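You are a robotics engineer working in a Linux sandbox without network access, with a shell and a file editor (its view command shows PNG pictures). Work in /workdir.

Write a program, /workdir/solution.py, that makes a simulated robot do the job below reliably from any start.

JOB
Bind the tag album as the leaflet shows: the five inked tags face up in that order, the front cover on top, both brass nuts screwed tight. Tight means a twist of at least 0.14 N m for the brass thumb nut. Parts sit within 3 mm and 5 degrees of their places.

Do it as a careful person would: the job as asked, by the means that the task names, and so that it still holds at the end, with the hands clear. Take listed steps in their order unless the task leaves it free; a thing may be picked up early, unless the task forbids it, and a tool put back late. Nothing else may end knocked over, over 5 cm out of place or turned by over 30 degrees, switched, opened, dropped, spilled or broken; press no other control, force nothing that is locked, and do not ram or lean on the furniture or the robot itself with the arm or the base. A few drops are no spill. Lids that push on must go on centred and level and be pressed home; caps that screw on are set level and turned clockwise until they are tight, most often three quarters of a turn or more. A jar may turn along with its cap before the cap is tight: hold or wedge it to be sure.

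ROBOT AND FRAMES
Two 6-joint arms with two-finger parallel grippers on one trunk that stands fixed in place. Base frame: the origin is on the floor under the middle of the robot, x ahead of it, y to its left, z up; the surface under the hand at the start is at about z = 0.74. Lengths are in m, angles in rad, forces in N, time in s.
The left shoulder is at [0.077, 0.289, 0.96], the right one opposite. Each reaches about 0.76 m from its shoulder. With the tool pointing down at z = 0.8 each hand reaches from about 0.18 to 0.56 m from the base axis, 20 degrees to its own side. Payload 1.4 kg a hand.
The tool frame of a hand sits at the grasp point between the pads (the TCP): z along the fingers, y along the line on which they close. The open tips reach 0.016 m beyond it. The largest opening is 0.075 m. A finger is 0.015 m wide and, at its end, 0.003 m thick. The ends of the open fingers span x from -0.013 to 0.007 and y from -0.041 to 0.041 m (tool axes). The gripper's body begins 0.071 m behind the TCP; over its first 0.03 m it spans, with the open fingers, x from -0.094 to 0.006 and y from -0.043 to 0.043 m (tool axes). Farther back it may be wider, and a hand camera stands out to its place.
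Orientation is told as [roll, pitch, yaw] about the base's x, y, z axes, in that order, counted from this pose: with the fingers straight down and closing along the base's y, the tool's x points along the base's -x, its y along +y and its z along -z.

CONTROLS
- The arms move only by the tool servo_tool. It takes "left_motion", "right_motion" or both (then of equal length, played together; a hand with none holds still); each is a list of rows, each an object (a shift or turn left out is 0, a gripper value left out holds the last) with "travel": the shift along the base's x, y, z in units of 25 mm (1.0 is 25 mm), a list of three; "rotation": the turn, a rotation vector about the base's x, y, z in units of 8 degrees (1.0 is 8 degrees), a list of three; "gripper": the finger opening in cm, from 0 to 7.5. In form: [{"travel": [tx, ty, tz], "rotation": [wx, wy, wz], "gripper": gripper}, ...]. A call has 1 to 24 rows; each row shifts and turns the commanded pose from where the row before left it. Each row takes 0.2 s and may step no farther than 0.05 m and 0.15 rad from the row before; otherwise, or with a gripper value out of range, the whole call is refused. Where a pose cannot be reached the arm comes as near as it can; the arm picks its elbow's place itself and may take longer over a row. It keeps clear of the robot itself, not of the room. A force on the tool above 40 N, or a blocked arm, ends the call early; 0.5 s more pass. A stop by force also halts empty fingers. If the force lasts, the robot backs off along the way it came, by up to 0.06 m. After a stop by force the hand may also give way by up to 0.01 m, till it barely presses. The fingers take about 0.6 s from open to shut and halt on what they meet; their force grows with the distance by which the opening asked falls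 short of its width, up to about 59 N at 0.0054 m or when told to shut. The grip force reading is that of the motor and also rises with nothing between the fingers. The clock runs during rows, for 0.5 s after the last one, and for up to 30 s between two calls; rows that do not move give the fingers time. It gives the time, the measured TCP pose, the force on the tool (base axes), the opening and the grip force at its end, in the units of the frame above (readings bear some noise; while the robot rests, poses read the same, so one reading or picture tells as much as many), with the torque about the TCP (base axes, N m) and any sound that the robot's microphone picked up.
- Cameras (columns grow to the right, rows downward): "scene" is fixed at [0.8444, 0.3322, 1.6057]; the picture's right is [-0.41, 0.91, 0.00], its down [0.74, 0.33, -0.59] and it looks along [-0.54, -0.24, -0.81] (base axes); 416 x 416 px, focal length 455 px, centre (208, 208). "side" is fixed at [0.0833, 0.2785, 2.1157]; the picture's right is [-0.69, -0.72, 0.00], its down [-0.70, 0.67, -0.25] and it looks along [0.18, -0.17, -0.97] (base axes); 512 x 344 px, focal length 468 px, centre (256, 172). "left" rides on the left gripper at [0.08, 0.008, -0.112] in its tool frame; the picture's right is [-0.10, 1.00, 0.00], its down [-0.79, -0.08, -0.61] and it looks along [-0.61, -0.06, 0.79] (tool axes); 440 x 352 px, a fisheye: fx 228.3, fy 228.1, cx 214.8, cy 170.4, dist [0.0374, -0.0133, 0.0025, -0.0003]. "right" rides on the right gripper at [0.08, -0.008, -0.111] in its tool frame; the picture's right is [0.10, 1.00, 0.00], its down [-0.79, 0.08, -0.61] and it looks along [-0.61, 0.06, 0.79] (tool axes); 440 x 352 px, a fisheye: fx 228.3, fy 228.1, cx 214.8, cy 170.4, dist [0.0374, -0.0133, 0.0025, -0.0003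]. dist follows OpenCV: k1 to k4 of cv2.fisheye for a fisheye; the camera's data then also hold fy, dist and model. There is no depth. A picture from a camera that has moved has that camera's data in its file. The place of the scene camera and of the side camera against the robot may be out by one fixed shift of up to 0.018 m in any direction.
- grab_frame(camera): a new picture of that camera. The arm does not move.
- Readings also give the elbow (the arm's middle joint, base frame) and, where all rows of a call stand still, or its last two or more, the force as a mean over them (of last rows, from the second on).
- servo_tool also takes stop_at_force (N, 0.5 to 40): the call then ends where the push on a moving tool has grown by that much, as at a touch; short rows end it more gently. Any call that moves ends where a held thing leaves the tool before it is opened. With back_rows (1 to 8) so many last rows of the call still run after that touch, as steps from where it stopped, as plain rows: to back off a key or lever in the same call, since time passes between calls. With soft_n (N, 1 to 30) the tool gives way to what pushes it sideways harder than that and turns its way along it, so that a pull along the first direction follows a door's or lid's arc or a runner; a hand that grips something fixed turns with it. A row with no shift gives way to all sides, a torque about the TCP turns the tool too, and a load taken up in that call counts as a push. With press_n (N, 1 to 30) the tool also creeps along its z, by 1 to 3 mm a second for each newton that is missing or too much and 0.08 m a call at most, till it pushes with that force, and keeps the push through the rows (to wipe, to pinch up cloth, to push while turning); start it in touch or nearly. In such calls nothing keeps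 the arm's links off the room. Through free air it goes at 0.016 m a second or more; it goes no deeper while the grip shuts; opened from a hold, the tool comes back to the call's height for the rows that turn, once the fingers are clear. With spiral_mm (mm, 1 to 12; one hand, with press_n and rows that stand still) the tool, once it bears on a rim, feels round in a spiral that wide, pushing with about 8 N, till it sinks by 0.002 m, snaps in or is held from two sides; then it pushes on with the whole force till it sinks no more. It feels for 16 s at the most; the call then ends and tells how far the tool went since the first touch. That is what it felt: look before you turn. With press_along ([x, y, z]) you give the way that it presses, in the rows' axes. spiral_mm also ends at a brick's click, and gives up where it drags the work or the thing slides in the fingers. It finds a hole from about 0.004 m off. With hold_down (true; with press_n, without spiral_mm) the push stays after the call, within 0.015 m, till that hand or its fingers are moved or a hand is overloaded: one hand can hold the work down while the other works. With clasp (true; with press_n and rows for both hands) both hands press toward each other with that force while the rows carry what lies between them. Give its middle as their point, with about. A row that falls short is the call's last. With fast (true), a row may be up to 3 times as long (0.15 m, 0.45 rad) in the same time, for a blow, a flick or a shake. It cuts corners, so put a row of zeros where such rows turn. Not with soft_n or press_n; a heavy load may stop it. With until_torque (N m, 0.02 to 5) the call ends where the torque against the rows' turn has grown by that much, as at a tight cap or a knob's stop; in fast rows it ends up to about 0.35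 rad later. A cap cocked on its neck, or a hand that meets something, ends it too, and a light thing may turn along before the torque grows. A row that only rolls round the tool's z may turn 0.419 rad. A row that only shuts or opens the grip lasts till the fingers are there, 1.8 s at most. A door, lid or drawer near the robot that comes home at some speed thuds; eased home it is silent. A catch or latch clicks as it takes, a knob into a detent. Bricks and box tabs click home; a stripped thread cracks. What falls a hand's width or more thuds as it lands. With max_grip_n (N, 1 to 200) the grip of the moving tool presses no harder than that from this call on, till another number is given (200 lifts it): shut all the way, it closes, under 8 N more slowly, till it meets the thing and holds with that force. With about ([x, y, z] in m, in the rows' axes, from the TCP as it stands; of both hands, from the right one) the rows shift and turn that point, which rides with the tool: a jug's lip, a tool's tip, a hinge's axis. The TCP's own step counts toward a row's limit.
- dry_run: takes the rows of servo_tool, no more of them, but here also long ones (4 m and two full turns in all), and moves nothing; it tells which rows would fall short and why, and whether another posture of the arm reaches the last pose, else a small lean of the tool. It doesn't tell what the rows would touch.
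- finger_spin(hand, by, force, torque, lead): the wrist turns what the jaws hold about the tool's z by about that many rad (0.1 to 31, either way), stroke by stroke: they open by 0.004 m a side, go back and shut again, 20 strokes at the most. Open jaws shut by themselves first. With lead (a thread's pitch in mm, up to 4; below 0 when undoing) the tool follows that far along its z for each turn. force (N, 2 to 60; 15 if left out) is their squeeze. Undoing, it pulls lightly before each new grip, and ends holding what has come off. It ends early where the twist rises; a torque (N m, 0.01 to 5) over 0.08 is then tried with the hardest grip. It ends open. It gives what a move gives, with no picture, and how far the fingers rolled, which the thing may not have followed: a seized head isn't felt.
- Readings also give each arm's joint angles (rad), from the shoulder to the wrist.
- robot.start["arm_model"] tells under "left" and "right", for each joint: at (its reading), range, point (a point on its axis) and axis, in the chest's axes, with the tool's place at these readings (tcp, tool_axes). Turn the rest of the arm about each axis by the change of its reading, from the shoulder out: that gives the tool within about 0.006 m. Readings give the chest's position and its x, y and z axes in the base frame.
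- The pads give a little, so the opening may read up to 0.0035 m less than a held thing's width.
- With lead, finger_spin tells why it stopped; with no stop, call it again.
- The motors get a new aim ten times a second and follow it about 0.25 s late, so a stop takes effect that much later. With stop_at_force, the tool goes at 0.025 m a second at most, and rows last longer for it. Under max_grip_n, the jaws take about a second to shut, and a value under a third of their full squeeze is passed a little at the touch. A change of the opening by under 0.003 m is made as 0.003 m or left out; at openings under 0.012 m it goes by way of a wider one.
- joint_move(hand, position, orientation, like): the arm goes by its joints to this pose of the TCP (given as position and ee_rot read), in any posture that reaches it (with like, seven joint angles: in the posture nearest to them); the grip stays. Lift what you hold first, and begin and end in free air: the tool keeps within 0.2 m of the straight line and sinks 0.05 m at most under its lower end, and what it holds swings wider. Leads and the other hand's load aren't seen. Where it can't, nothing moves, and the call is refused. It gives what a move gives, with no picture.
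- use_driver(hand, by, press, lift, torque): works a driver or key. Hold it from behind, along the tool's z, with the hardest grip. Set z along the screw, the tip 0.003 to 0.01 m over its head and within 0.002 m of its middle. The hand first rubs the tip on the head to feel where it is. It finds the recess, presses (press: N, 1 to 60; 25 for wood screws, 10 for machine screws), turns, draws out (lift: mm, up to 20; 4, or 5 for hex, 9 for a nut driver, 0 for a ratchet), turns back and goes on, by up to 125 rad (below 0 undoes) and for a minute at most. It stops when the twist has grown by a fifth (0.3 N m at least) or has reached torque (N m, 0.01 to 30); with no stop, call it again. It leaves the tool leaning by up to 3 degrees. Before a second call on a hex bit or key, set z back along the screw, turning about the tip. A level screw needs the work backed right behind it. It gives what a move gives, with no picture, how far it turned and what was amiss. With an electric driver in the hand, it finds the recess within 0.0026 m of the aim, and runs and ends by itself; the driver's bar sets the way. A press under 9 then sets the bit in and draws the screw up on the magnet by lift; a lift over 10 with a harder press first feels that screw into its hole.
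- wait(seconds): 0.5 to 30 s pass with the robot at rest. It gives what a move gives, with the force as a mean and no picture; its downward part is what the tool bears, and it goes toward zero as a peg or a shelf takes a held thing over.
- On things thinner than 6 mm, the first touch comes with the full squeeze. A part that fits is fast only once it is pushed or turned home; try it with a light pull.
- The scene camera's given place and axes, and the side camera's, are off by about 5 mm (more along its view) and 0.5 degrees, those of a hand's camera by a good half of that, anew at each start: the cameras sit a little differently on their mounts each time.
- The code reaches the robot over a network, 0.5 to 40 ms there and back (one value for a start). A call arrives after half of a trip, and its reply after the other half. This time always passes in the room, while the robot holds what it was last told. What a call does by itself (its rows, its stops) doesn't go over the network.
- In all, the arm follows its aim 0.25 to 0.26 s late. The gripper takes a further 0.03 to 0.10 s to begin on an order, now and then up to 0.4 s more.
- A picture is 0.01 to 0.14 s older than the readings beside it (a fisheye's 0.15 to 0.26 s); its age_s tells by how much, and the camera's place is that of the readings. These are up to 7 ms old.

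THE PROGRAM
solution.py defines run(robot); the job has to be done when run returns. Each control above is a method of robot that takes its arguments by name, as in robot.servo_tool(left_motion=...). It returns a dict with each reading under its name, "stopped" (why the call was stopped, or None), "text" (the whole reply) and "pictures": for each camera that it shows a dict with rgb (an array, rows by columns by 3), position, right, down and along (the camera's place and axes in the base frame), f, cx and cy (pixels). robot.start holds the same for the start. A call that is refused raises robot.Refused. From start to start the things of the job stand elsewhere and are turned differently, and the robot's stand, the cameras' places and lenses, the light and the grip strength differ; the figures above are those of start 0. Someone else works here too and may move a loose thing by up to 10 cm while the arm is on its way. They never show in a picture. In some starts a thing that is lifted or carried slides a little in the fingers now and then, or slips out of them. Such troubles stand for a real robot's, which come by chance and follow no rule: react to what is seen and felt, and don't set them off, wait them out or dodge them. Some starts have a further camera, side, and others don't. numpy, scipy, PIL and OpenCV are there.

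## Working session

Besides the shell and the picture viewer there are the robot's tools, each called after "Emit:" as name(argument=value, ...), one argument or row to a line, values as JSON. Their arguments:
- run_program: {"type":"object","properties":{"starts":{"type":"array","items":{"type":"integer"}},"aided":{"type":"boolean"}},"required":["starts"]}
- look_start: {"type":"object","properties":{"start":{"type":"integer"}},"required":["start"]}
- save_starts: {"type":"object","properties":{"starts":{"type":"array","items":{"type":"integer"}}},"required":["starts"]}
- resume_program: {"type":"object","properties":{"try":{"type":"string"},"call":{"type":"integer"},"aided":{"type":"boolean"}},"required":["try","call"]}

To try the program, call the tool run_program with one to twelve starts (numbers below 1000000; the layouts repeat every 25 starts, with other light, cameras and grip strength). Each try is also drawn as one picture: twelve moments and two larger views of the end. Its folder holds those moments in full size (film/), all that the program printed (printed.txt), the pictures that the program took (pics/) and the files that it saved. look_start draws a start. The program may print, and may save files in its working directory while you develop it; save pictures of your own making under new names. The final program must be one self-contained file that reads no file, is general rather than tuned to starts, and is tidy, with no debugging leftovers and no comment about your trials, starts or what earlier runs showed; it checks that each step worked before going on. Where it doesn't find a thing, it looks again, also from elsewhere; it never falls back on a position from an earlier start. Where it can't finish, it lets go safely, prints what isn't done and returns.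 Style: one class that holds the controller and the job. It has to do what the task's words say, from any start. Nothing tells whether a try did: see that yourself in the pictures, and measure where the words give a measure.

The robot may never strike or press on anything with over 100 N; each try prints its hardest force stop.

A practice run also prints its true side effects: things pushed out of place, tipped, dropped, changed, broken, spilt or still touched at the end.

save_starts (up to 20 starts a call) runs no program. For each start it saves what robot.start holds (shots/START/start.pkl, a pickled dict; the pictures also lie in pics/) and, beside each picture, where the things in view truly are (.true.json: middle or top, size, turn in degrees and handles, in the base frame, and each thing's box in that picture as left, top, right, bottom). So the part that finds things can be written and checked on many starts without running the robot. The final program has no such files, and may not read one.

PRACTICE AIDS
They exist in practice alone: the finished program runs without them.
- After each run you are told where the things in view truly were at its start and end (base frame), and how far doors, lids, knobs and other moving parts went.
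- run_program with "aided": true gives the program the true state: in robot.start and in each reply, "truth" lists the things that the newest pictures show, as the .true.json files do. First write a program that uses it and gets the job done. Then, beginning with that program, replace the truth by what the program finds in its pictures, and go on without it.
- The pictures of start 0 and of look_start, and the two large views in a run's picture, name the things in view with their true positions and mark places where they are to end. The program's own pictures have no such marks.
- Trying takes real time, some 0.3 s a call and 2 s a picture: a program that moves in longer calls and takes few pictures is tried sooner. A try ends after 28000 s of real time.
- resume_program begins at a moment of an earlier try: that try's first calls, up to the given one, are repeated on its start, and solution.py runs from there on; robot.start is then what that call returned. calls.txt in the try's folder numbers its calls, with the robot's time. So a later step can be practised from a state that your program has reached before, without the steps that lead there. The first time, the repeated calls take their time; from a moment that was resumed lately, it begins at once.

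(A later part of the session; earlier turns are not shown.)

```bash
cd /workdir; cat src/20_see.py
```

```text
    # ------------------------------------------------------------------ what is where

    def place(self, name):
        if name == ARM:
            return self.tool()
        if name not in self.places:
            raise RuntimeError(f"the {name} is lost from sight")
        return self.place(self.carriers[name]) @ self.places[name] if name in self.carriers else self.places[name]

    def chain(self, name):
        return [name] + (self.chain(self.carriers[name]) if name in self.carriers else [])

    def held(self):
        return next((name for name, carrier in self.carriers.items() if carrier == ARM), None)

    def stack_height(self):
        return sum(SHAPES[name].thickness for name in self.stack)

    def doubt(self, name, sigmas, keep=False):
        """Sets how unsure a pose is along and about its own axes; with keep, adds to that."""
        slot = SLOTS[name]
        if not keep:
            self.spread[slot, :] = self.spread[:, slot] = 0
        self.spread[slot, slot] += np.diag(np.square(sigmas))

    def put(self, name, place, sigmas, carrier=None):
        """Notes a part's place, in the world or on a carrier."""
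        self.places[name] = place
        self.carriers.pop(name, None)
        if carrier:
            self.carriers[name] = carrier
        self.doubt(name, sigmas)

    @staticmethod
    def looseness(name, sigma):
        """Doubts for a part that lies at a place known to about sigma; a leaf may lie on or against anything."""
        height, tilt = (0.006, 0.04) if name in LEAVES else (0.0005, 0) if name in NUTS else (0, 0)
        return [sigma, sigma, height, tilt, tilt, 0 if name in NUTS else min(sigma / 0.06, 0.1)]

    def lay(self, name, place, sigma):
        """Notes a part as lying about level."""
        self.put(name, flat(*place[:3, 3], yaw_of(place)), self.looseness(name, sigma))

    def load_album(self):
        """Notes what is on the album's posts: the top leaf and the nuts."""
        for name in [name for name, carrier in self.carriers.items() if carrier == BACK]:
            self.forget(name)
        for name in self.stack[-1:]:
            self.put(name, flat(0, 0, self.stack_height()), [0.0006, 0.0006, 0.0003, 0.004, 0.002, 0.012], BACK)
        for name, angle in self.turned.items():
            foot = max(POST_HEIGHT - NUT_SOCKET - PITCH * angle / (2 * np.pi), self.stack_height())
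            self.put(name, flat(*POSTS[NUTS.index(name)], foot + NUT_HEIGHT), [0.0004, 0.0004, 0.001, 0, 0, 0], BACK)

    def forget(self, name):
        """Stops tracking a part and what it carries."""
        for other in [other for other, carrier in self.carriers.items() if carrier == name]:
            self.forget(other)
        if name in self.places:
            self.hints[name] = self.place(name)
            self.put(name, None, np.zeros(6))
            del self.places[name]

    def forget_all(self):
        for name in list(self.places):
            self.forget(name)
        self.doubt(ARM, ARM_DOUBT)

    def whereabouts(self, name):
        return self.place(name) if name in self.places else self.hints.get(name)

    def floor(self, point):
        """Height of what lies under a point: the album, a board or the table."""
        for name in (BACK, *BOARDS.values()):
            place = self.whereabouts(name)
            if place is not None and (np.abs(apply(inv(place), point)[:2]) < SHAPES[name].outline.max(0)).all():
                return SHAPES[name].level + (self.stack_height() if name == BACK else 0)
        return TABLE

    def memory(self):
        return dict(self.places), dict(self.carriers), self.spread.copy(), self.arm.offset

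    def recall(self, memory):
        places, carriers, spread, self.arm.offset = memory
        self.places, self.carriers, self.spread = dict(places), dict(carriers), spread.copy()

    # ------------------------------------------------------------------ pictures

    @staticmethod
    def camera_pose(picture):
        axes = np.transpose([picture["right"], picture["down"], picture["along"]])
        return pose(picture["position"], turn(rotvec(axes)))

    def make_view(self, picture):
        view = SimpleNamespace(image=picture["rgb"].astype(np.float32), dist=picture["dist"],
                               focal=np.array([picture["f"], picture["fy"]]),
                               centre=np.array([picture["cx"], picture["cy"]]), opening=self.read("width"), edges={})
        finger = np.array([[0.007, 0, 0.016], [0.007, 0.003, 0.016], [0.002, 0, 0.016], [0.007, 0, -0.07],
                           [0.007, 0.026, -0.052], [0.007, 0.027, -0.068], [-0.07, 0, -0.07], [-0.07, 0.02, -0.07]])
        fingers = [(finger + [0, view.opening / 2, 0]) * [1, side, 1] for side in (-1, 1)]
        body = list(product((0.007, -0.09), (-0.056, 0.056), (-0.063, -0.2)))
        view.gripper = [self.shadow(view, corners) for corners in fingers + [body]]
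        if len(self.arm.woods) < 8:
            pixels, seen = self.cells(view, TABLE)
            rgb = self.sample(view.image, pixels)[seen & (GRID[..., 0] > 0.35)] + 1
            wood = (np.abs(np.log(rgb[:, ::2] / rgb[:, 1:2] * WOOD[1] / WOOD[::2])) < 0.2).all(1)
            if wood.sum() > 3000:
                self.arm.woods.append(np.median(rgb[wood], axis=0))
        view.image *= 128 / np.median(self.arm.woods or [WOOD], axis=0)
        return view

    def cells(self, view, level):
        """Pixels of the grid's cells at a level, and which of them are in sight."""
        points = apply(inv(self.tool()), np.dstack([GRID, np.full(GRID.shape[:2], level)]))
        pixels = self.pixels(view, points)
        seen = (np.linalg.norm(points, axis=2) < 0.42) & (self.clearance(view, pixels, []) > 2)
        seen[seen] = self.clearance(view, pixels[seen], self.shadows_over(view, level + 0.02)) > 1
        return pixels, seen

    def pixels(self, view, points):
        """Pixels of points given in the tool frame."""
        p = apply(inv(self.arm.mount), points)
        radius = np.maximum(np.hypot(p[..., 0], p[..., 1]), 1e-12)
        angle = np.minimum(np.arctan2(radius, p[..., 2]), 1.6)
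        bent = angle * np.polyval([*view.dist[::-1], 1.0], angle ** 2)
        return p[..., :2] * (bent / radius)[..., None] * view.focal + view.centre

    @staticmethod
    def sample(image, pixels):
        at = pixels.reshape(-1, pixels.shape[-2], 2).astype(np.float32)
        return cv2.remap(image, at, None, cv2.INTER_LINEAR).reshape(*pixels.shape[:-1], *image.shape[2:])

    def in_tool(self, name):
        return inv(self.tool()) @ self.place(name)

    def shadow(self, view, corners):
        """Outline in the picture of the convex body with these corners (tool frame)."""
        points = np.asarray(corners)
        blends = np.linspace(0, 0.5, 3)[:, None, None, None]
        pixels = self.pixels(view, points[:, None] * blends + points[None] * (1 - blends)).reshape(-1, 2)
        return cv2.convexHull(pixels.astype(np.float32))[:, 0]

    def part_shadow(self, view, name):
        shape = SHAPES[name]
        depth = NUT_HEIGHT if name in NUTS else shape.thickness
        corners = [(x, y, z) for x, y in shape.outline[::max(1, len(shape.outline) // 12)] for z in (0, -depth)]
        return self.shadow(view, apply(self.in_tool(name), corners))

    def shadows_over(self, view, level):
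        """Outlines of everything that can hide what lies at this level."""
        above = [name for name in self.places if name not in BOARDS.values()
                 and self.place(name)[2, 3] > level + 0.0005 and self.in_tool(name)[2, 3] > -0.05]
        return view.gripper + [self.part_shadow(view, name) for name in above]

    @staticmethod
    def clearance(view, pixels, shadows):
        """How many pixels each one lies from the picture's rim and from the given outlines."""
        half = np.array(view.image.shape[1::-1]) / 2
        clear = np.minimum((half - np.abs(pixels - half)).min(-1), 245 - np.linalg.norm(pixels - half, axis=-1))
        for outline in shadows:
            sides = np.roll(outline, -1, 0) - outline
            normals = sides[:, ::-1] * [1, -1] / np.maximum(np.linalg.norm(sides, axis=1), 1e-6)[:, None]
            clear = np.minimum(clear, (pixels @ normals.T - (outline * normals).sum(1)).max(-1))
        return clear

    def calibrate(self, views):
        """Corrects the camera's place on the hand so that the fingertips appear where they are."""
        image = np.sort([view.image.mean(2) for view in views], axis=0)[len(views) // 2]
        image = cv2.resize(image, None, fx=4, fy=4, interpolation=cv2.INTER_CUBIC)
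        tips = np.array([[0.007, side * (views[0].opening / 2 + 0.0016), 0.0148] for side in (-1, 1)])
        seen = []
        for x, y in ((self.pixels(views[0], tips) + 0.5) * 4).astype(int):
            patch = image[y - 90:y + 90, x - 90:x + 90]
            dark = patch < (np.percentile(patch, 3) + np.median(patch[:90])) / 2
            labels = cv2.connectedComponents(dark.astype(np.uint8))[1]
            rows, columns = np.nonzero(labels == np.bincount(labels[-1], dark[-1]).argmax())
            end = rows < rows.min() + 6
            seen.append(np.array([columns[end].mean() + 0.5 + x - 90, rows.min() + y - 90]) / 4 - 0.5)
        found = least_squares(lambda shift: (self.pixels(views[0], tips + shift) - seen).ravel(), np.zeros(3))
        self.say("calibrate", found.x * 1000, np.abs(found.fun).max().round(2))  #D
        if np.abs(found.fun).max() > 1.5 or np.linalg.norm(found.x) > 0.016:
            return False
        self.arm.mount[:3, 3] -= found.x
        return True

    # ------------------------------------------------------------------ tracking by edges

    def marks(self, view, name, steps):
        """The visible marks of a part's outline and how their pixels follow the unknown poses.

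        fall is how sharply the part's colour falls off at these steps along each mark's normal.
        """
        shape, frame = SHAPES[name], self.in_tool(name)
        eye = apply(inv(frame), self.arm.mount[:3, 3])
        xy, out, size, side, drop = np.hsplit(shape.marks, [2, 4, 5, 6])
        facing = ((eye[:2] - xy) * out).sum(1) > 0
        local = np.c_[xy, -drop[:, 0] * facing]
        along = np.c_[-out[:, 1], out[:, 0], np.zeros(len(xy))] * size
        strip = self.pixels(view, apply(frame, local[:, None] + along[:, None] * np.linspace(-0.42, 0.42, 7)[:, None]))
        points, pixel = apply(frame, local), strip[:, 3]
        run = strip[:, -1] - strip[:, 0]
        length = np.maximum(np.linalg.norm(run, axis=1), 1e-9)
        normal = run[:, ::-1] * [-1, 1] / length[:, None]
        moved = self.pixels(view, points[:, None] + 1e-5 * np.eye(3)) - pixel[:, None]
        slope = (moved * normal[:, None]).sum(2) / 1e-5
        jacobian = np.zeros((len(xy), len(self.spread)))
        for link in self.chain(name):
            if link != ARM:
                frame = self.in_tool(link)
                own = slope @ frame[:3, :3]
                jacobian[:, SLOTS[link]] = np.c_[own, np.cross(apply(inv(frame), points), own)]
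        if ARM not in self.chain(name):
            joints = np.kron(np.eye(2), self.tool()[:3, :3].T) @ self.jacobian()
            jacobian[:, SLOTS[ARM]] = -np.c_[slope, np.cross(points, slope)] @ joints
        lines = strip[:, :, None] + normal[:, None, None] * steps[:, None]
        profile = self.sample(view.image, lines).mean(1) @ shape.mixes.T
        fall = (-2 * gaussian_filter1d(profile, 1.6, axis=1, order=1, mode="nearest")).max(2)
        shadows = self.shadows_over(view, self.place(name)[2, 3])
        clear = self.clearance(view, lines[:, ::6].reshape(-1, 2), shadows).reshape(len(xy), 2, -1).min(1)
        keep = (clear[:, len(steps) // 2] > 3) & (length > 0.8) & (np.linalg.norm(points, axis=1) < 0.4)
        if name == COVER and name in self.carriers:  # its lower edges do not stand out against the album
            keep &= ~facing | (drop[:, 0] < 0)
        if name in NUTS and name == self.held():  # its foot shows beyond the near half of its rim
            keep &= ~facing
        side = side[keep, 0].astype(int)
        marks = dict(fall=fall[keep], free=clear[keep] > 0.5, jacobian=jacobian[keep], side=side,
                     owner=np.full(len(side), name), variance=0.2 ** 2 + 0.12 ** 2 * np.bincount(side)[side])
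        marks["strip"] = strip[keep]  #D
        return marks

    def consensus(self, marks, steps):
        """Offsets of the marks under the likely pose that lays the most of them on strong edges."""
        fall = np.maximum(marks.fall, 0) * marks.free
        response = np.where(marks.free, fall / np.maximum(fall.max(1, keepdims=True), 8), 0.25)
        sizes, modes = np.linalg.eigh(marks.jacobian @ self.spread @ marks.jacobian.T)
        modes = (modes * np.sqrt(np.abs(sizes)))[:, -6:]
        guesses = np.zeros((1, modes.shape[1]))
        for scatter, blur in ((1.3, 11), (0.4, 7), (0.15, 3), (0.05, 1)):
            children = self.dice.normal(self.dice.choice(guesses, 2000), scatter)
            guesses = np.vstack([guesses, children])
            columns = np.clip(np.rint(2 * (guesses @ modes.T - steps[0])).astype(int), 0, len(steps) - 1)
            scores = maximum_filter1d(response, blur)[np.arange(len(modes)), columns].sum(1)
            guesses = guesses[np.argsort(0.2 * np.square(guesses).sum(1) - scores)[:40]]
        return modes @ guesses[0]

    @staticmethod
    def nearby_edges(marks, steps, expected):
        """Offset of the best edge near where each mark is expected, and how far it can be trusted."""
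        fall = marks.fall[:, 1:-1] * marks.free[:, 1:-1]
        peak = (fall >= marks.fall[:, :-2]) & (fall >= marks.fall[:, 2:])
        distance = np.abs(steps[1:-1] - expected[:, None])
        merit = np.where(peak & (distance <= 2.3), fall * (1 - 0.08 * distance ** 2), 0)
        rows, best = np.arange(len(fall)), merit.argmax(1) + 1
        before, strength, after = (marks.fall[rows, best + i] for i in (-1, 0, 1))
        offset = steps[best] + 0.25 * (after - before) / np.maximum(2 * strength - before - after, 1e-3)
        rival = np.maximum((fall * (distance <= 5)).max(1), 1)
        trust = np.clip((strength - 1.5) / 4, 0, 1) * np.clip(4 * strength / rival - 1, 0, 1) * (merit.max(1) > 0)
        return np.where(trust > 0, offset, expected), trust

    def correct(self, step):
        self.arm.offset = self.arm.offset + step[SLOTS[ARM]]
        for name, place in self.places.items():
            self.places[name] = place @ pose(step[SLOTS[name]][:3], turn(step[SLOTS[name]][3:]))

    def fit(self, view, name):
        """Updates the arm's error and the places from the edges of a part and of what it carries.

        Returns for each of them whether its visible marks met an edge.
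        """
        members = [other for other in self.places if name in self.chain(other)]
        prior, total, posterior = self.spread, np.zeros(len(self.spread)), self.spread
        for reach in (24, 7, 7, 7):
            steps = np.arange(-reach, reach + 0.1, 0.5)
            found = [self.marks(view, other, steps) for other in members]
            marks = SimpleNamespace(**{key: np.concatenate([one[key] for one in found]) for key in found[0]})
            if not len(marks.side):
                return {other: np.zeros(0, bool) for other in members}
            expected = self.consensus(marks, steps) if reach > 7 else np.zeros(len(marks.side))
            offset, trust = self.nearby_edges(marks, steps, expected)
            for tolerance in (1.8, 1.1, 0.7, 0.55):
                weighted = marks.jacobian.T * trust / marks.variance / (1 + ((offset - expected) / tolerance) ** 2) ** 2
                posterior = np.linalg.solve(np.eye(len(prior)) + prior @ weighted @ marks.jacobian, prior)
                step = posterior @ weighted @ (offset + marks.jacobian @ total) - total
                expected = marks.jacobian @ step
            total += step
            self.correct(step)
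        self.spread = (posterior + posterior.T) / 2
        met = (trust > 0.3) & (np.abs(offset - expected) < 0.9)
        view.strips = {**getattr(view, "strips", {}), **{other: marks.strip[marks.owner == other] for other in members}}  #D
        view.sides = marks.side[met]
        return {other: met[marks.owner == other] for other in members}

    def track(self, view, name, trusting):
        """Fits a tracked part to a picture, a second time more freely if it fits badly; drops it if it is not there."""
        def count(edges):
            return sum(met.sum() for met in edges.values())

        before = self.memory()
        edges = self.fit(view, name)
        if not trusting and any(len(met) >= 6 and met.mean() < 0.65 for met in edges.values()):
            after, strips = self.memory(), view.strips  #D
            after = self.memory()
            self.recall(before)
            if name == self.held():
                self.doubt(name, 0.8 * SHAPES[name].slide, keep=True)
            else:
                self.doubt(name, self.looseness(name, 0.005), keep=True)
                self.doubt(ARM, ARM_DOUBT / 3, keep=True)
            if name == BACK:
                self.load_album()
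            freer = self.fit(view, name)
            self.say("refit", name, count(edges), count(freer), sum(map(len, freer.values())))  #D
            if count(freer) > 1.1 * count(edges) + 2:
                edges = freer
            else:
                self.recall(after)
                view.strips = strips  #D
        view.edges.update(edges)
        seen = sum(map(len, edges.values()))
        if seen >= 8 and count(edges) < 0.45 * seen and not trusting:
            self.say("lost", name, count(edges), seen)  #D
            self.recall(before)
            if name != self.held():
                self.forget(name)

    def look(self, *wanted, trusting=False):
        """Takes a picture, updates what is tracked and searches it for the wanted parts that are not.

        With trusting, nothing is dropped for want of edges.
        """
        view = self.make_view(self.robot.grab_frame(camera=self.arm.hand)["pictures"][self.arm.hand])
        self.examine(view, wanted, trusting)
        return view

    def examine(self, view, wanted=(), trusting=False):
        for name in dict.fromkeys([self.held(), *BOARDS.values(), *self.places]):
            if name in self.places and self.carriers.get(name) != BACK:
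                self.track(view, name, trusting)
        for name in wanted:
            if name not in self.places:
                self.find(view, name)
```

```bash
cd /workdir; cat src/30_find.py; sed -n 1,230p src/40_job.py
```

```text
    # ------------------------------------------------------------------ finding by colour and shape

    def chart(self, view, level, colour):
        """How much each cell of a level looks like a colour: 1 for yes, -1 for no, 0 where it is hidden."""
        pixels, seen = self.cells(view, level)
        logs = np.log(self.sample(cv2.GaussianBlur(view.image, (0, 0), 0.9), pixels)[seen] / 128 + 0.04)
        features = logs[:, [0, 2, 1]] - logs[:, 1:2] * [1, 1, 0]
        means, spreads = np.array(list(COLOURS.values()), np.float32).transpose(1, 0, 2)
        odds = (1 + np.square((features[:, None] - means) / spreads).sum(2) / 6) ** -4.5 / spreads.prod(1)
        kin = [name == colour or {name, colour} == {"brass", "yellow"} for name in COLOURS]
        chart = np.zeros(GRID.shape[:2], np.float32)
        chart[seen] = 2 * odds[:, kin].sum(1) / odds.sum(1) - 1
        return chart

    @staticmethod
    def stencil(outline, yaw):
        """A filter that answers to a band of colour inside an outline and none outside it."""
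        half = int(np.linalg.norm(outline, axis=1).max() / CELL) + 6
        corners = outline @ turn((0, 0, yaw))[:2, :2].T / CELL + half
        body = cv2.fillConvexPoly(np.zeros((2 * half + 1,) * 2, np.uint8), np.round(corners * 16).astype(np.int32), 1, 8, 4)
        inner = body * (cv2.distanceTransform(body, cv2.DIST_L2, 3) <= 6)
        outer = (1 - body) * (cv2.distanceTransform(1 - body, cv2.DIST_L2, 3) <= 4)
        return (inner / inner.sum() - outer / outer.sum()).astype(np.float32) / 2

    def candidates(self, view, name, level):
        """The likeliest level poses of a part, up to half a turn."""
        shape = SHAPES[name]
        chart = self.chart(view, level, shape.colour)
        if (chart > 0).sum() < 0.25 * cv2.contourArea((shape.outline / CELL).astype(np.float32)):
            return
        yaws = np.radians([0] if name in NUTS else range(-45, 45, 5) if name in BOARDS.values() else range(-90, 90, 6))
        scores = np.array([cv2.filter2D(chart, -1, self.stencil(shape.outline, yaw), borderType=cv2.BORDER_CONSTANT)
                           for yaw in yaws])
        best = scores.max(0)
        for _ in range(4):
            cell = np.unravel_index(best.argmax(), best.shape)
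            view.score = best[cell]  #D
            if best[cell] < shape.likeness * (0.6 if name in self.handled else 1):
                return
            yield flat(*GRID[cell], level, yaws[scores[:, cell[0], cell[1]].argmax()])
            best[np.linalg.norm(GRID - GRID[cell], axis=2) < shape.width] = 0

    def bears_signs(self, view, name):
        """Tells the two brown plates apart, and which way round they lie: by the cover's emblem and the back's posts."""
        if name == COVER:
            self.say("signs", (view.sides >= 4).sum())  #D
            return (view.sides >= 4).sum() >= 11
        feet = np.array([(*post, z) for post in POSTS for z in (0.003, 0.006, 0.009)])
        pixels = self.pixels(view, apply(self.in_tool(BACK), [feet, feet * [-1, -1, 1], feet * [1, 0, 0]]))
        rgb = self.sample(view.image, pixels) + 8
        posts, opposite, plain = np.log(rgb[..., 1] / rgb[..., 2]).mean(1)
        self.say("signs", posts - plain, opposite - plain)  #D
        return posts > max(opposite, plain) + 0.15

    def suits(self, name, place):
        """Whether a part could lie there: a board on its own side, a loose nut on firm ground and not the other one."""
        if name in BOARDS.values():
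            return (place[1, 3] > 0) == (name == BOARDS["left"])
        if name in NUTS:
            others = [self.place(other)[:2, 3] for other in NUTS if other in self.places]
            return (abs(self.floor(place[:3, 3]) + NUT_HEIGHT - place[2, 3]) < 0.001
                    and all(np.linalg.norm(other - place[:2, 3]) > 0.016 for other in others))
        return True

    def try_place(self, view, name, top, place):
        """Fits a part from a guess of its place; returns its edges if the part on top of it looks right."""
        self.put(name, place, self.looseness(name, 0.003 + self.stack_height() / 8 * (name == BACK)))
        if name == BACK:
            self.load_album()
        edges = self.fit(view, name)
        met = edges[top]
        self.say("try", name, round(float(view.score), 2), len(met), round(np.mean(met), 2) if len(met) else 0, round(self.place(name)[2, 1], 2))  #D
        if len(met) > 0.35 * len(SHAPES[top].marks) and met.mean() > SHAPES[top].support:
            if top not in (BACK, COVER) or self.bears_signs(view, top):
                return edges
        return None

    def find(self, view, name):
        """Searches a picture for a part, and tracks it if its outline fits.  The album is known by its top leaf."""
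        top = self.stack[-1] if name == BACK and self.stack else name
        height = self.stack_height() if name == BACK else 0
        levels = [SHAPES[name].level + height]
        if name in NUTS and self.stack:
            levels += [TABLE + NUT_HEIGHT, SHAPES[BACK].level + self.stack_height() + NUT_HEIGHT]
        flips = (0, np.pi) if top in (BACK, COVER) else (0,)
        tilts = (0, 0.2, -0.2, 0.4, -0.4, 0.6, -0.6) if name in self.handled else (0,)
        last_yaw, memory = yaw_of(self.hints.get(name, np.eye(4))), self.memory()
        for place in (place for level in levels for place in self.candidates(view, top, level)):
            yaw, fits = last_yaw + wrap(2 * (yaw_of(place) - last_yaw)) / 2, []
            for flip, tilt in product(flips, tilts) if self.suits(top, place) else ():
                guess = flat(*place[:2, 3], place[2, 3] - height, yaw + flip) @ pose(axes=turn((tilt, 0, 0)))
                edges = self.try_place(view, name, top, guess)
                if edges:
                    fits.append((edges[top].mean() - 0.1 * abs(tilt), edges, self.memory()))
                self.recall(memory)
            if fits:
                _, edges, memory = max(fits, key=lambda fit: fit[0])
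                self.recall(memory)
                return view.edges.update(edges)

    def sight(self, x, y, distance):
        """Moves the camera to where it sees a spot on the table past the fingers, or past the side of what they hold."""
        self.get_clear()
        point = np.array([x, y, TABLE])
        line = turn((-0.5 * SIDES[self.arm.hand] * (self.held() in LEAVES), -0.35, 0))[:, 2]
        for lean in np.arange(0.1, 0.65, 0.1):
            goal = grip_pose(point, self.heading(point), lean, self.arm.mount[:3, 3] + distance * line)
            if self.solve(goal) is not None:
                self.move(goal, grip=None if self.held() else 0.075)
                return True
        return False

    def survey(self, hand):
        """Looks over a hand's side of the table for the loose parts, and learns how its camera sits."""
        self.use(hand)
        loose = [name for name in (BACK, *LEAVES, *NUTS) if name not in (*self.stack, *self.turned)
                 and (name not in self.hints or self.nearest(self.hints[name][:3, 3]) == hand)]
        views = []
        for shift in (0, -0.06):
            views += [self.look(BOARDS[hand], *loose) for x, y in SURVEY if self.sight(x + shift, y * SIDES[hand], 0.3)]
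            if BOARDS[hand] in self.places and self.calibrate(views):
                break
        self.forget_all()

    def hand_for(self, name):
        """The hand nearer to a part; one that is missing is first searched for on both sides."""
        for hand in sorted(SIDES, key=lambda hand: hand != self.arm.hand):
            if self.whereabouts(name) is None:
                self.survey(hand)
        if self.whereabouts(name) is None:
            raise RuntimeError(f"the {name} is nowhere to be seen")
        return self.nearest(self.whereabouts(name)[:3, 3])

    def locate(self, name):
        """Finds a part anew: first where it was last seen, then round about."""
        self.forget(name)
        x, y = self.hints[name][:2, 3]
        for dx, dy in ((0, 0), (0.05, 0), (-0.08, 0), (0, 0.1), (0, -0.1), (0.11, 0)):
            if self.sight(x + dx, y + dy, 0.28 if dx or dy else 0.24):
                self.look(BOARDS[self.arm.hand], name)
                if name in self.places:
                    return
        if not self.held():
            del self.hints[name]
        raise RuntimeError(f"the {name} is no longer where it was")

    # ------------------------------------------------------------------ taking and placing

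    def watch(self, name):
        """Looks, and makes sure that a part is still about where it was."""
        before = self.place(name)
        view = self.look(name)
        if name not in self.places or np.linalg.norm(gap(before, self.place(name)) * [1, 1, 1, 0, 0, 0.1]) > 0.03:
            raise RuntimeError(f"the {name} is not where it was")
        return view

    def approach(self, name, goal, heights, grip=None):
        """Goes over a pose, which may change with what is seen of a part, and comes down towards it in steps."""
        start, end = self.tool(), raised(goal(), heights[0])
        legs = int(np.linalg.norm(end[:3, 3] - start[:3, 3]) / 0.13)
        for share in np.arange(1, legs + 1) / (legs + 1):
            halt = shifted(start, gap(start, end) * share)
            if self.solve(halt) is not None:
                self.move(halt)
                self.watch(name)
        for height in heights:
            self.move(raised(goal(), height), grip=grip)
            self.watch(name)

    def settle(self, name, goal, weights, tries):
        """Looks and corrects until the weighted miss from the goal is under one, or a little more in the end."""
        start = self.tool()
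        for attempt in range(tries):
            self.watch(name)
            if np.linalg.norm(gap(start, goal())[:3]) > 0.03:
                break
            miss = np.linalg.norm(weights @ gap(self.tool(), goal()))
            self.say("settle", attempt, round(miss, 2), gap(self.tool(), goal()) * 1000)  #D
            if miss < 1 + 0.07 * attempt:
                return
            self.nudge(goal(), weights)
        raise RuntimeError(f"the hand does not come to rest at the {name}")

    def pinch(self, name, goal, opening, sizes, force, sink=0.0):
        """Shuts the fingers at a pose by a part, or after a light push down from there by sink; gives their width.

        sizes say how exactly the tool has to stand.
        """
        self.approach(name, goal, (0.06, 0.02), opening)
        self.move(goal(), 0.03)
        self.settle(name, goal, tolerances(flat(0, 0, 0, yaw_of(goal())), *sizes), 12)
        if sink:
            self.swing(-sink, 0.01, press=0.3)
        return self.set_grip(0.0, force)

    def take(self, name, grip, opening, sizes, force, widths, lift, sink=0.0):
        """Takes and lifts a part by a grip given in its frame; the fingers should then read between the widths."""
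        width = self.pinch(name, lambda: self.place(name) @ grip, opening, sizes, force, sink)
        self.say("grip", name, width, self.read("gripper_force"))  #D
        if not widths[0] < width < widths[1]:
            raise RuntimeError(f"the fingers missed the {name}")
        self.origin = SimpleNamespace(angles=self.arm.angles, opening=opening, firm=not sink)
        self.put(name, self.in_tool(name), [0.002, 0.002, 0, 0, 0, 0] + 0.2 * SHAPES[name].slide * (name not in NUTS), ARM)
        self.look()
        self.rise(lift)
        met = self.look().edges[name]
        if len(met) >= 5 and met.mean() < 0.4:
            raise RuntimeError(f"the {name} did not come up with the fingers")

    def release(self, opening):
        name = self.held()
        self.lay(name, self.place(name), 0.003)
        self.let_go(opening)

    def put_back(self):
        """Returns what the hand holds to where it was taken."""
        name = self.held()
        for height in (0.04, 0.001):
            self.move(raised(self.tool(self.origin.angles), height), 0.06)
        self.release(self.origin.opening)
        self.forget(name)
        self.rise(0.05)

    # ------------------------------------------------------------------ onto the posts

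    def posts_for(self, name):
        return POSTS if name in LEAVES else POSTS[[NUTS.index(name)]]

    def holes(self, name):
        """The lower ends of a part's holes, in its own frame."""
        return np.c_[POSTS, [-SHAPES[name].thickness] * 2] if name in LEAVES else np.array([[0, 0, -NUT_HEIGHT]])

    def heights(self, name):
        """How far the held part's holes are above the posts' tops."""
        holes = apply(inv(self.place(BACK)) @ self.place(name), self.holes(name))
        return holes[:, 2] - self.misjudged - (POST_HEIGHT - CHAMFER)

    def feel(self, name):
        """Looks after a move in touch, in which the held part and the album may both have shifted."""
        self.doubt(name, 0.12 * SHAPES[name].slide, keep=True)
        self.doubt(BACK, [0.001, 0.001, 0, 0, 0, 0.015], keep=True)
        self.look(trusting=True)

    def aim(self, name, seat):
        """Brings the held part to where a short swing down takes it to the seat, a pose on the album's back."""
        def goal():
            return self.place(BACK) @ seat @ inv(self.places[name])

        shoulder = self.jacobian()[:, 1] / self.jacobian()[2, 1]
        rows = [*np.eye(6)[3:] / [[0.04], [0.04], [0.2]]]
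        for hole in apply(self.place(BACK) @ seat, self.holes(name)):
            motion = np.c_[np.eye(3), np.cross(np.eye(3), hole - goal()[:3, 3]).T]
            slope = motion @ shoulder
            rows += [*(motion[:2] - np.outer(slope[:2] / slope[2], motion[2])) / 0.0008, motion[2] / 0.003]
        self.move(shifted(goal(), shoulder * 0.006), 0.03)
        self.settle(BACK, lambda: shifted(goal(), shoulder * 0.006), np.array(rows), 20)

    def lower(self, name, entry, depth, pushes):
        """Lowers the held part, with up to so many ever harder pushes where it sticks; tells whether it got deep.

        It swings down until its holes are past the posts' tops by entry, and then goes straight on to depth.
        """
        in_hand, stalls = apply(self.places[name], self.holes(name)), 0
        for attempt in range(12):
            before = self.heights(name)
            slide = np.linalg.norm(apply(self.places[name], self.holes(name)) - in_hand, axis=1).max()
            self.say("lower", attempt, (np.c_[apply(inv(self.place(BACK)) @ self.place(name), self.holes(name))[:, :2] - self.posts_for(name), before] * 1000).ravel(), round(slide * 1000, 1), stalls, self.read("wrist_force"))  #D
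            entered = before.max() < -entry
            if entered and (stalls or before.min() < 0.002 - depth):
                return True
            if stalls > pushes or slide > 0.004 and not entered:
                break
            if entered:
                self.move(raised(self.tool(), -min(before.min() + depth, 0.01)), 0.015, press=0.2 + 1.5 * stalls)
            else:
                self.swing(-before.max() - 0.005, 0.01, press=0.2 + 1.5 * stalls)
            self.feel(name)
            stalls = stalls + 1 if self.heights(name).max() > before.max() - 0.0015 else 0
        return False

    def leaf_goes_on(self, name):
        if self.lower(name, 0.004, min(POST_HEIGHT - self.stack_height() - 0.006, 0.016), 3 if self.origin.firm else 1):
            return True
        self.misjudged = np.clip(self.misjudged + self.heights(name).max() - CHAMFER / 2, -0.004, 0.003)
        return False

    def album_follows(self, name):
        """Pulls lightly on the held nut; the album's end comes up with a nut that is on its post."""
        low, before = self.arm.angles, self.heights(name)[0]
        for _ in range(4):
            missing = 0.009 - gap(self.tool(low), self.tool())[2]
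            if missing > 0.0012:
                self.swing(missing, 0.01)
        level = self.memory()
        self.doubt(BACK, [0.002, 0.002, 0.004, 0.06, 0.06, 0.03], keep=True)
        self.look(trusting=True)
        gain = self.heights(name)[0] - before
        self.say("pull", round(before * 1000, 1), round(gain * 1000, 1))  #D
        self.recall(level)
        return gain < 0.003

    def nut_goes_on(self, name):
        self.lower(name, 0.0016, 0.003, 2)
        height = self.heights(name)[0]
        if self.album_follows(name):
            self.swing(-0.0105, 0.01, press=1.0)
            return True
        self.misjudged += np.clip(height - CHAMFER, 0, 0.0015)
        return False

    def slip_on(self, name, seat, goes_on):
        """Puts the held part over the posts; seat is its pose on the album's back as its holes meet their tops.

        Pictures tell least about distances along the line of sight.  A miss shows how high the posts' tops seem to
        be, so the next aim is moved along that line, and later a little to one side or another as well.
        """
        self.misjudged = -0.001 * (name in LEAVES)
        self.doubt(BACK, [0.002, 0.002, 0, 0, 0, 0.02], keep=True)
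        self.approach(BACK, lambda: self.place(BACK) @ seat @ inv(self.places[name]), (0.04, 0.016))
        for dx, dy in ((0, 0), (0, 0), (-0.0012, 0), (0.0012, 0), (0, 0.0012), (0, -0.0012)):
            ray = self.place(BACK)[:3, :3].T @ gap(self.tool() @ self.arm.mount, self.place(name))[:3]
            ray[:2] *= 0.5 if name in LEAVES else 1.0
            self.aim(name, pose(self.misjudged * ray / ray[2]) @ seat @ flat(dx, dy))
            if goes_on(name):
                return
            self.rise(0.012 - min(self.heights(name).min(), 0))
        self.rise(0.03)
        self.put_back()
        raise RuntimeError(f"the {name} does not go onto the posts")

    # ------------------------------------------------------------------ the album's place

    def work_spot(self):
        """A pose between the boards' near ends where both hands reach the album and one can turn its nuts."""
        for name in BOARDS.values():
            self.hand_for(name)
        left, right = (apply(self.whereabouts(name), np.c_[SHAPES[name].outline, np.zeros(4)]) for name in BOARDS.values())
        x = np.clip(min(left[:, 0].min(), right[:, 0].min()) + 0.005, 0.38, 0.42)
        low, high = right[:, 1].max() + 0.08, left[:, 1].min() - 0.08

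        def strain(y):
            near, far = sorted(self.distance(hand, POSTS[1] + [x, y]) for hand in SIDES)
            return max(near, far - 0.075, 0.455) + 0.1 * abs(y + 0.03)

        return flat(x, min(np.linspace(low, high, 15), key=strain), SHAPES[BACK].level)

    def album_ready(self):
        miss = gap(self.whereabouts(BACK), self.work_spot())
        return np.linalg.norm(miss[:2] + [0.01, 0]) < 0.04 and (abs(miss[5]) < 0.3 or COVER in self.stack)

    def arrange(self):
        """Brings the album to the work spot if it is not there."""
        for _ in range(4):
            hand = self.hand_for(BACK)
            if self.album_ready():
                return
            self.use(hand)
            self.locate(BACK)
            self.shift_album(self.work_spot())
        raise RuntimeError("the album does not get to the work spot")

    def shift_album(self, spot):
        """Carries the album by a post to a spot, and turns it as far towards the spot's yaw as the wrist allows."""
        here = self.place(BACK)
        height = max(self.stack_height() + 0.0085, POST_HEIGHT - 0.009)
        for share, lean, roll, post in product((1, 0.7, 0.4, 0), (0.15, 0.3, 0.45, 0.6),
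                                               sorted(np.linspace(-1.8, 1.8, 13), key=abs), POSTS):
            point = apply(here, [*post, height])
            grip = inv(here) @ grip_pose(point, self.heading(point) + roll, lean)
            there = flat(*spot[:3, 3], yaw_of(here) + share * wrap(yaw_of(spot) - yaw_of(here)))
            if self.reaches(here @ grip, there @ grip):
                break
        else:
            raise RuntimeError("the album is out of reach")
        self.say("shift", share, lean, roll, post)  #D
        lift = 0.006 if self.stack else 0.035
```

```bash
cd /workdir; sed -n 231,520p src/40_job.py
```

```text
        self.take(BACK, grip, 0.04, (0.002, 0.004, 0.002, 0.04, 0.06, 0.2), 200, (0.001, 0.021), lift)
        self.move(raised(there, lift) @ inv(self.places[BACK]), 0.08)
        self.look()
        for _ in range(2):
            self.move(there @ inv(self.places[BACK]), 0.03)
            self.look()
        there = flat(*self.place(BACK)[:2, 3], SHAPES[BACK].level, yaw_of(self.place(BACK)))
        self.release(0.04)
        self.lay(BACK, there, 0.003)
        self.doubt(ARM, ARM_DOUBT / 5, keep=True)
        self.look(BACK)
        self.rise(0.05)
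        self.look(BACK)

    # ------------------------------------------------------------------ leaves and nuts

    def fetch(self, name, take):
        """Gets a part into the nearer hand, with the album ready and found by that hand."""
        if not self.held():
            in_the_way = self.fell_by_album(name)
            if not in_the_way:
                self.arrange()
            self.use(self.hand_for(name))
            if BACK not in self.places and not in_the_way:
                self.locate(BACK)
            self.locate(name)
            self.restart_command()
            take(name)
        if BACK not in self.places:
            self.locate(BACK)

    def take_leaf(self, name):
        """Takes a leaf by its long edges: deep from its slats, else with the fingertips down on what it lies on."""
        shape, place = SHAPES[name], self.place(name)
        if name in self.handled:
            depth, sink, sizes = -0.003, shape.thickness + 0.0035, (0.004, 0.0015, 0.0012, 0.012, 0.05, 0.03)
        else:
            depth, sink, sizes = shape.thickness + 0.005, 0.0, (0.005, 0.002, 0.0015, 0.025, 0.04, 0.04)
        self.handled.add(name)
        on_album = raised(self.whereabouts(BACK), POST_HEIGHT)
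        for shift, lean in product((0, -0.015, 0.015, -0.03, 0.03, 0.038), LEANS):
            grip = grip_pose(np.array([shift, 0, -depth]), 0, lean, TIP)
            if self.reaches(place @ grip, on_album @ grip):
                self.say("leaf grip", shift, lean, round(depth, 4))  #D
                return self.take(name, grip, shape.width + (0.011 if sink else 0.016), sizes, LEAF_GRIP,
                                 (shape.width - 0.004, shape.width + 0.003), 0.04, sink)
        raise RuntimeError(f"the {name} is out of reach")

    def fell_by_album(self, name):
        leaf, album = self.whereabouts(name), self.whereabouts(BACK)
        return (name in self.handled and leaf is not None and album is not None
                and np.linalg.norm(gap(album, leaf)[:2]) < 0.1)

    def stance(self, name, spot):
        """A level frame at a spot of a loose leaf."""
        return flat(*apply(self.place(name), [*spot, 0]), yaw_of(self.place(name)))

    def shove(self, name, spot, start, end):
        """Takes the shut fingertips down to one point and on to another, both counted from a spot of a loose leaf."""
        def at(point):
            return self.stance(name, spot) @ grip_pose(np.array(point), 0, lean, TIP)

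        for lean in LEANS:
            if self.reaches(at(start), at(end)):
                break
        self.say("shove", name, spot, lean)  #D
        self.approach(name, lambda: at(start), (0.06, 0.025), 0.0)
        self.settle(name, lambda: raised(at(start), 0.014), tolerances(np.eye(4), 0.002, 0.0015, 0.003, 0.2, 0.2, 0.2), 12)
        for goal in (at(start), at(end)):
            self.move(goal, 0.02)
        self.rise(0.06)

    def post_in(self, name, hole):
        """Shuts the fingers just over a loose leaf's hole to feel whether a post stands in it.

        They stand with an upright side towards the leaf's edge, so as to miss a post that is just beyond it.
        """
        for roll, lean in ((-np.pi / 2, 0.1), (-np.pi / 2, 0.2), (np.pi / 2, 0.7), (np.pi / 2, 0.6)):
            grip = grip_pose(np.array([0, 0, 0.004]), roll, lean, TIP)
            if self.reaches(self.stance(name, hole) @ grip):
                sizes = (0.0015, 0.003, 0.0015, 0.05, 0.08, 0.1)
                found = self.pinch(name, lambda: self.stance(name, hole) @ grip, 0.025, sizes, 20) > 0.0015
                self.say("post", hole, lean, round(roll, 1), self.read("width"), self.read("wrist_force"))  #D
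                if found:
                    self.set_grip(0.025)
                self.rise(0.03)
                return found
        return False

    def fell_home(self, name):
        """Sees to a leaf that is loose again until it can be taken; tells whether it is on the posts instead.

        One that leans is shoved off its prop, one with no room for a finger at its side is dragged clear by a hole,
        and one that has caught on the posts is pressed down.
        """
        half = SHAPES[name].width / 2
        for attempt in range(6):
            self.use(self.hand_for(name))
            self.forget(BACK)
            self.locate(name)
            self.look(BACK)
            place, on_album = self.place(name), BACK not in self.places and self.fell_by_album(name)
            slope, upper = abs(place[2, 1]), np.sign(place[2, 1])
            walls = [side for side in (-1, 1) if not on_album and self.floor(place[:3, 3]) == TABLE
                     and self.floor(apply(place, [0, side * (half + 0.01), 0])) > TABLE]
            self.say("fell", name, on_album, walls, self.place(name)[2, :2] * 100, self.place(name)[:3, 3] * 1000)  #D
            if on_album and (slope < 0.26 or attempt % 3 == 2) and all(self.post_in(name, hole) for hole in POSTS):
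                self.shove(name, POSTS.mean(0), (0, 0, 0), (0, 0, -0.007))
                return True
            if slope > 0.26:
                self.shove(name, (0, upper * half), (0, 0.012 * upper, -0.009), (0, -0.018 * upper, -0.011))
            elif walls and attempt < 4:
                self.shove(name, POSTS[0], (0, 0.002 * walls[0], -0.004), (0, -0.035 * walls[0], -0.005))
            else:
                return False
        raise RuntimeError(f"the {name} does not lie level")

    def lies_flat(self, name):
        """Looks whether the leaf last put on lies flat and square on the album."""
        self.doubt(name, [0.0015, 0.0015, 0.004, 0.08, 0.04, 0.03])
        self.look()
        self.get_clear()
        view = self.look()
        if name not in self.places or view.edges[name].mean() < 0.55:
            return False
        miss = gap(flat(0, 0, self.stack_height()), self.places[name])
        self.say("seated", name, round(view.edges[name].mean(), 2), miss * 1000)  #D
        return (np.abs(miss) < [0.003, 0.003, 0.004, 0.09, 0.06, 0.07]).all()

    def add_leaf(self, name):
        if self.held() or name not in self.handled or not self.fell_home(name):
            self.fetch(name, self.take_leaf)
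            self.slip_on(name, flat(0, 0, POST_HEIGHT - CHAMFER + SHAPES[name].thickness), self.leaf_goes_on)
            self.release(0.07)
        self.lay(BACK, flat(*self.place(name)[:2, 3], SHAPES[BACK].level, yaw_of(self.place(name))), 0.002)
        self.stack.append(name)
        try:
            self.load_album()
            if not self.lies_flat(name):
                raise RuntimeError(f"the {name} does not lie flat on the album")
        except RuntimeError:
            self.stack.pop()
            self.forget(BACK)
            raise
        self.handled.remove(name)
        self.load_album()

    def take_nut(self, name):
        """Takes a nut so that the hand can also hold it over its post."""
        place = self.place(name)
        post = apply(self.place(BACK), [*POSTS[NUTS.index(name)], POST_HEIGHT + NUT_HEIGHT])
        self.lay(name, flat(*place[:3, 3], self.heading(place[:3, 3])), 0.003)
        for lean in (0.25, 0.35, 0.45, 0.55, 0.62, 0.15):
            grip = grip_pose(np.array([0, 0, -0.0035]), 0, lean)
            if self.reaches(self.place(name) @ grip, flat(*post, self.heading(post)) @ grip):
                self.say("nut grip", lean)  #D
                return self.take(name, grip, 0.038, (0.0015, 0.003, 0.0015, 0.03, 0.05, 0.2), 25, (0.0175, 0.021), 0.04)
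        raise RuntimeError(f"the {name} is out of reach")

    def add_nut(self, name):
        self.fetch(name, self.take_nut)
        top = [*POSTS[NUTS.index(name)], POST_HEIGHT - CHAMFER + NUT_HEIGHT]
        yaw = self.heading(apply(self.place(BACK), top)) - yaw_of(self.place(BACK))
        self.slip_on(name, flat(*top, yaw), self.nut_goes_on)
        self.release(0.045)
        self.turned[name] = 0.0
        self.load_album()

    def at_nut(self, name, roll):
        """Tool pose with the pads round a nut on its post and the fingertips just clear of the cover."""
        point = apply(self.place(BACK), [*self.places[name][:2, 3], self.stack_height() + 0.0095])
        return grip_pose(point, self.heading(point) + roll, STROKE_LEAN)

    def grip_nut(self, name):
        def goal():
            return self.at_nut(name, STROKE)

        if np.linalg.norm(apply(self.tool(), PAD) - apply(goal(), PAD)) > 0.012:
            self.get_clear()
            self.approach(BACK, goal, (0.05, 0.025), 0.045)
            self.move(goal(), 0.03)
        else:
            self.move(goal())
        self.settle(BACK, goal, tolerances(flat(0, 0, 0, yaw_of(goal())), 0.0015, 0.002, 0.0015, 0.035, 0.05, 0.1), 12)
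        width = self.set_grip(0.0)
        self.say("grip", name, width, self.read("gripper_force"))  #D
        if width < 0.0175 and self.turned[name] < 2 * np.pi:
            del self.turned[name]
            raise RuntimeError(f"the {name} is not on its post")
        if not 0.0175 < width < 0.021:
            raise RuntimeError(f"the fingers missed the {name}")

    def stroke(self, name):
        """Turns the gripped nut clockwise, bearing down so that the album stays; True once it is tight."""
        twists, first = self.twists[name], len(self.twists[name])
        centre, start, album = apply(self.at_nut(name, 0), PAD), self.turned[name], yaw_of(self.place(BACK))
        seat = 2 * np.pi * (POST_HEIGHT - NUT_SOCKET - self.stack_height()) / PITCH
        x, y = POSTS[NUTS.index(name)]
        roll, along = STROKE, 0.0
        while roll > 0.1 - STROKE and along < 0.25:
            extra = np.array(twists[-3:]) - np.median(twists) if len(twists) > 3 else np.zeros(1)
            rising, near = extra.mean() > 0.045 or extra[-1] > 0.09, self.turned[name] > seat - 4
            roll -= min(0.2 if rising else 0.5 if near else 1.6, roll + STROKE)
            self.move(grip_pose(centre, self.heading(centre) + roll, STROKE_LEAN), press=self.press)
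            lever = self.tool()[:3, 3] - apply(self.tool(), PAD)
            twists.append(self.read("moment")[2] + np.cross(lever, self.read("wrist_force"))[2])
            self.turned[name] = start + STROKE - roll - along
            if self.read("width") < 0.0172:
                raise RuntimeError(f"the {name} slipped in the fingers")
            self.doubt(BACK, [0.002, 0.002, 0, 0, 0, 0], keep=True)
            self.spread[SLOTS[BACK], SLOTS[BACK]] += 0.1 ** 2 * np.outer(*[[y, -x, 0, 0, 0, 1]] * 2)
            self.look(BACK)
            if BACK not in self.places:
                raise RuntimeError(f"the album turned with the {name}")
            along = wrap(album - yaw_of(self.place(BACK)))
            self.turned[name] = start + STROKE - roll - along
            self.say("turn", round(self.turned[name], 2), round(twists[-1], 3), round(np.median(twists), 3), "along", round(along, 2), self.read("wrist_force"), self.read("width"))  #D
            if near and len(twists) >= first + 3 and np.mean(twists[-3:]) > np.median(twists) + 0.13:
                return True
        if along >= 0.25:
            self.press = min(self.press + 2, 20)
        return False

    def screw(self, name):
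        """Gives a nut one stroke, having first put it on its post if it is not there."""
        if name not in self.turned:
            self.add_nut(name)
        self.arrange()
        post = apply(self.whereabouts(BACK), [*POSTS[NUTS.index(name)], 0])
        if self.distance(self.arm.hand, post) > 0.475:
            self.use(self.nearest(post))
        if BACK not in self.places:
            self.locate(BACK)
        self.grip_nut(name)
        self.felt[name] += self.stroke(name)
        self.let_go(0.045)
        self.doubt(BACK, [0.002, 0.002, 0, 0, 0, 0.04], keep=True)
        self.load_album()
        self.watch(BACK)

    # ------------------------------------------------------------------ the whole job

    def back_off(self, keep_hold):
        """Gets the hand into free air after a mishap."""
        name = self.held()
        if name and self.read("width") < (0.0008 if name == BACK else 0.7 * SHAPES[name].width):
            self.forget(name)
        if not self.held():
            self.set_grip(min(0.075, max(0.045, self.read("width") + 0.02)))
        self.get_clear()
        self.restart_command()
        if self.held() == BACK or self.held() and not keep_hold:
            self.put_back()
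        if not self.held():
            self.forget_all()
            self.arm.offset = self.arm.usual_offset

    def persist(self, step, *arguments):
        """Does a step, and after a mishap takes it up again from what is then seen; tells whether it got done."""
        for attempt in range(10):
            try:
                if attempt:
                    self.back_off(keep_hold=attempt % 3)
                step(*arguments)
                self.arm.usual_offset = self.arm.offset
                return True
            except (RuntimeError, self.robot.Refused) as mishap:
                print(f"Mishap: {mishap}.")
                self.say("MISHAP", mishap)  #D
        return False

    def steps(self):
        yield self.use, "left"
        yield from ((self.survey, hand) for hand in ("right", "left"))
        yield from ((self.add_leaf, name) for name in LEAVES)
        yield from ((self.screw, name) for name, _ in product(NUTS, range(30)) if self.felt[name] < 2)

    def run(self):
        if not all(self.persist(*step) for step in self.steps()):
            self.persist(self.back_off, False)
        self.persist(self.park)
        undone = [name for name in LEAVES if name not in self.stack] + [name for name in NUTS if self.felt[name] < 2]
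        print("Not done: " + ", ".join(undone) + "." if undone else "The album is bound and both nuts are tight.")
```

```bash
cd /workdir; export OMP_NUM_THREADS=1; head -30 u2.py; echo ------; head -30 q1.py; echo -----; head -30 n1.py; echo; cat devlog.py; cat full.py
```

```text
from vw import *
for f in sorted(sum([glob.glob(f'runs/{r}_*/log.pkl') for r in sys.argv[1:]],[])):
    L=pickle.load(open(f,'rb')); last=None; n=0
    for i,e in enumerate(L):
        t=[l for l in e[2].get('text','').split('\n') if 'leant' in l or 'hardest press' in l]
        if t and t!=last:
            n+=1; r=e[2]; last=t
            if n<7: print(f.split('/')[1],i,t,r.get('right_position'),r.get('right_ee_rot'),r.get('right_joint angles'))
------
import sys,glob,numpy as np
for f in sorted(sum([glob.glob(f'runs/{r}_*/notes.txt') for r in sys.argv[1:]],[])):
    cur=None; D={}
    for l in open(f):
        w=l.split()
        if len(w)>5 and w[3:5]==['==','screw']: cur=w[5]; D.setdefault(cur,[]).append(None)
        if len(w)>5 and w[3]=='turn': D[cur].append((float(w[4]),float(w[5]),float(w[6]),float(w[8])))
    for n,v in D.items():
        p=[x for x in v if x]
        if not p: continue
        end=p[-1][0]; med=p[-1][2]; out=[]
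        for x in v:
            if x is None: 
                if out and out[-1]!='|': out.append('|')
            elif x[0]>end-3: out.append('%.1f:%d%s'%(x[0]-end,(x[1]-med)*100,'*' if x[3]>.15 else ''))
        print(f.split('/')[1][4:],n[0],'end %.1f med %.2f'%(end,med),' '.join(out))
-----
from vw import *
S=build()
exec(open('t4.py').read().split('R=[]')[0].split('S=build()')[1])
import re
for run in sorted(sum((glob.glob('runs/%s*'%a) for a in sys.argv[1:]),[])):
    run=run[5:]; L=load_log(run); cur=''; nut=False
    for l in open(f'runs/{run}/notes.txt'):
        w=l.split()
        if 'nut grip' in l: nut=True; print(run,l.strip())
        if not nut: continue
        i=int(w[0])
        if ' lower ' in l:
            v=re.search(r'\[(.*?)\]',l).group(1).split()
            if w[4]=='0':
                if cur: print(cur)
                b,_,m=restore(S,L,i); n=b.held(); T,B=truth(L[i],n,b.place(n)[:3,3]),truth(L[i],S.BACK)
                d=((S.inv(b.place(S.BACK))@b.place(n))[:3,3]-(S.inv(B)@T)[:3,3])*1000 if T is not None and B is not None else None
                cur='   %d err%s tilt%s'%(i,np.round(d,1) if d is not None else '',[t['tilt'] for t in L[i][2]['truth'] if 'nut' in t['name']])
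            cur+=' | '+v[2]+(' (%s %s)'%tuple(v[:2]) if w[4]=='1' else '')
        elif ' pull ' in l:
            z=[x[2][m['hand']+'_position'][2] for x in L[i-3:i+1] if 'left_position' in x[2]]
            cur+=' PULL '+' '.join(w[4:])+' dz%.1f'%((z[-1]-z[0])*1000)
        elif 'nut seen' in l or 'MISHAP' in l: print(cur,'=>',' '.join(w[3:])[:60]); cur=''; nut='MISHAP' in l


import pickle as _pickle, time as _time, traceback as _tb
class _Proxy:
    def __init__(s, robot):
        s._r = robot; s.start = robot.start; s.Refused = robot.Refused; s.log = [('start', {}, robot.start, None)]; s.tag = None; s.notes=[]
    def __getattr__(s, name):
        f = getattr(s._r, name)
        def call(**k):
            r = f(**k)
            if 'pictures' in r and name!='grab_frame': r['pictures']={}
            s.log.append((name, k, r, s.tag))
            if r.get('stopped') or any(w in r['text'] for w in ('reach','leant','heard')): s.notes.append('%d ! %s %s %s'%(len(s.log) - 1, name, r.get('stopped'), [l for l in r['text'].split('\n') if any(w in l for w in ('reach','leant','heard'))]))
            return r
        return call
    def save(s):
        for e in s.log:
            for p in e[2].get('pictures',{}).values():
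                if isinstance(p.get('rgb'),np.ndarray) and e[0]!='start': p['jpg']=cv2.imencode('.jpg',p.pop('rgb'),[cv2.IMWRITE_JPEG_QUALITY,96,cv2.IMWRITE_JPEG_SAMPLING_FACTOR,cv2.IMWRITE_JPEG_SAMPLING_FACTOR_444])[1]
        _pickle.dump(s.log, open('log.pkl', 'wb')); open('notes.txt','w').write('\n'.join(s.notes)+'\n')
np.set_printoptions(precision=1, suppress=True, linewidth=200, legacy='1.25')
_NAMES={'album back':BACK,'album front cover':COVER,'album tag board':'left board','album cover board':'right board',**{c+' album tag':c+' tag' for c in('blue','green','yellow','orange','pink')}}
_STATE=('places','carriers','hints','spread','origin','misjudged','handled','stack','turned','twists','felt','press')
class Dev(AlbumBinder):
    def say(s,*a): s.robot.notes.append('%d %.0fs %s '%(len(s.robot.log)-1,s.reading['time_s'],s.arm.hand[0])+' '.join(str(x) for x in a))
    def look(s,*a,**k):
        v=AlbumBinder.look(s,*a,**k); s.snap(v); return v
    def persist(s,step,*a):
        s.say('==',step.__name__,*a); return AlbumBinder.persist(s,step,*a)
    def snap(s,v):
        import copy
        s.robot.log[-1]=s.robot.log[-1][:3]+(dict(state=copy.deepcopy({k:getattr(s,k) for k in _STATE}),opening=v.opening,hand=s.arm.hand,
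            arms={h:copy.deepcopy({k:x for k,x in vars(a).items() if k not in('known','axes','points','rest','limits','zero')}) for h,a in s.arms.items()},
            edges={n:(v.strips[n][:,[1,-2]].astype(np.float16),m) for n,m in v.edges.items() if len(m) and len(m)==len(v.strips[n])}),)
def resume(p,blob):
    import base64,zlib
    st,m,reading=_pickle.loads(zlib.decompress(base64.b64decode(blob)))
    p.start=st; p.log[0]=('start',{},st,None); b=Dev(p); b.reading=reading
    b.__dict__.update(m['state'])
    for h,d in m['arms'].items(): b.arms[h].__dict__.update(d)
    b.arm=b.arms[m['hand']]
    return b
def guarded(robot,job):
    p=_Proxy(robot); t=_time.process_time()
    try: job(p)
    except Exception: _tb.print_exc()
    finally: p.save(); print('calls',len(p.log),'pictures',sum(e[0]=='grab_frame' for e in p.log),'cpu %.0f'%(_time.process_time()-t))

def run(robot):
    guarded(robot,lambda p:Dev(p).run())
```

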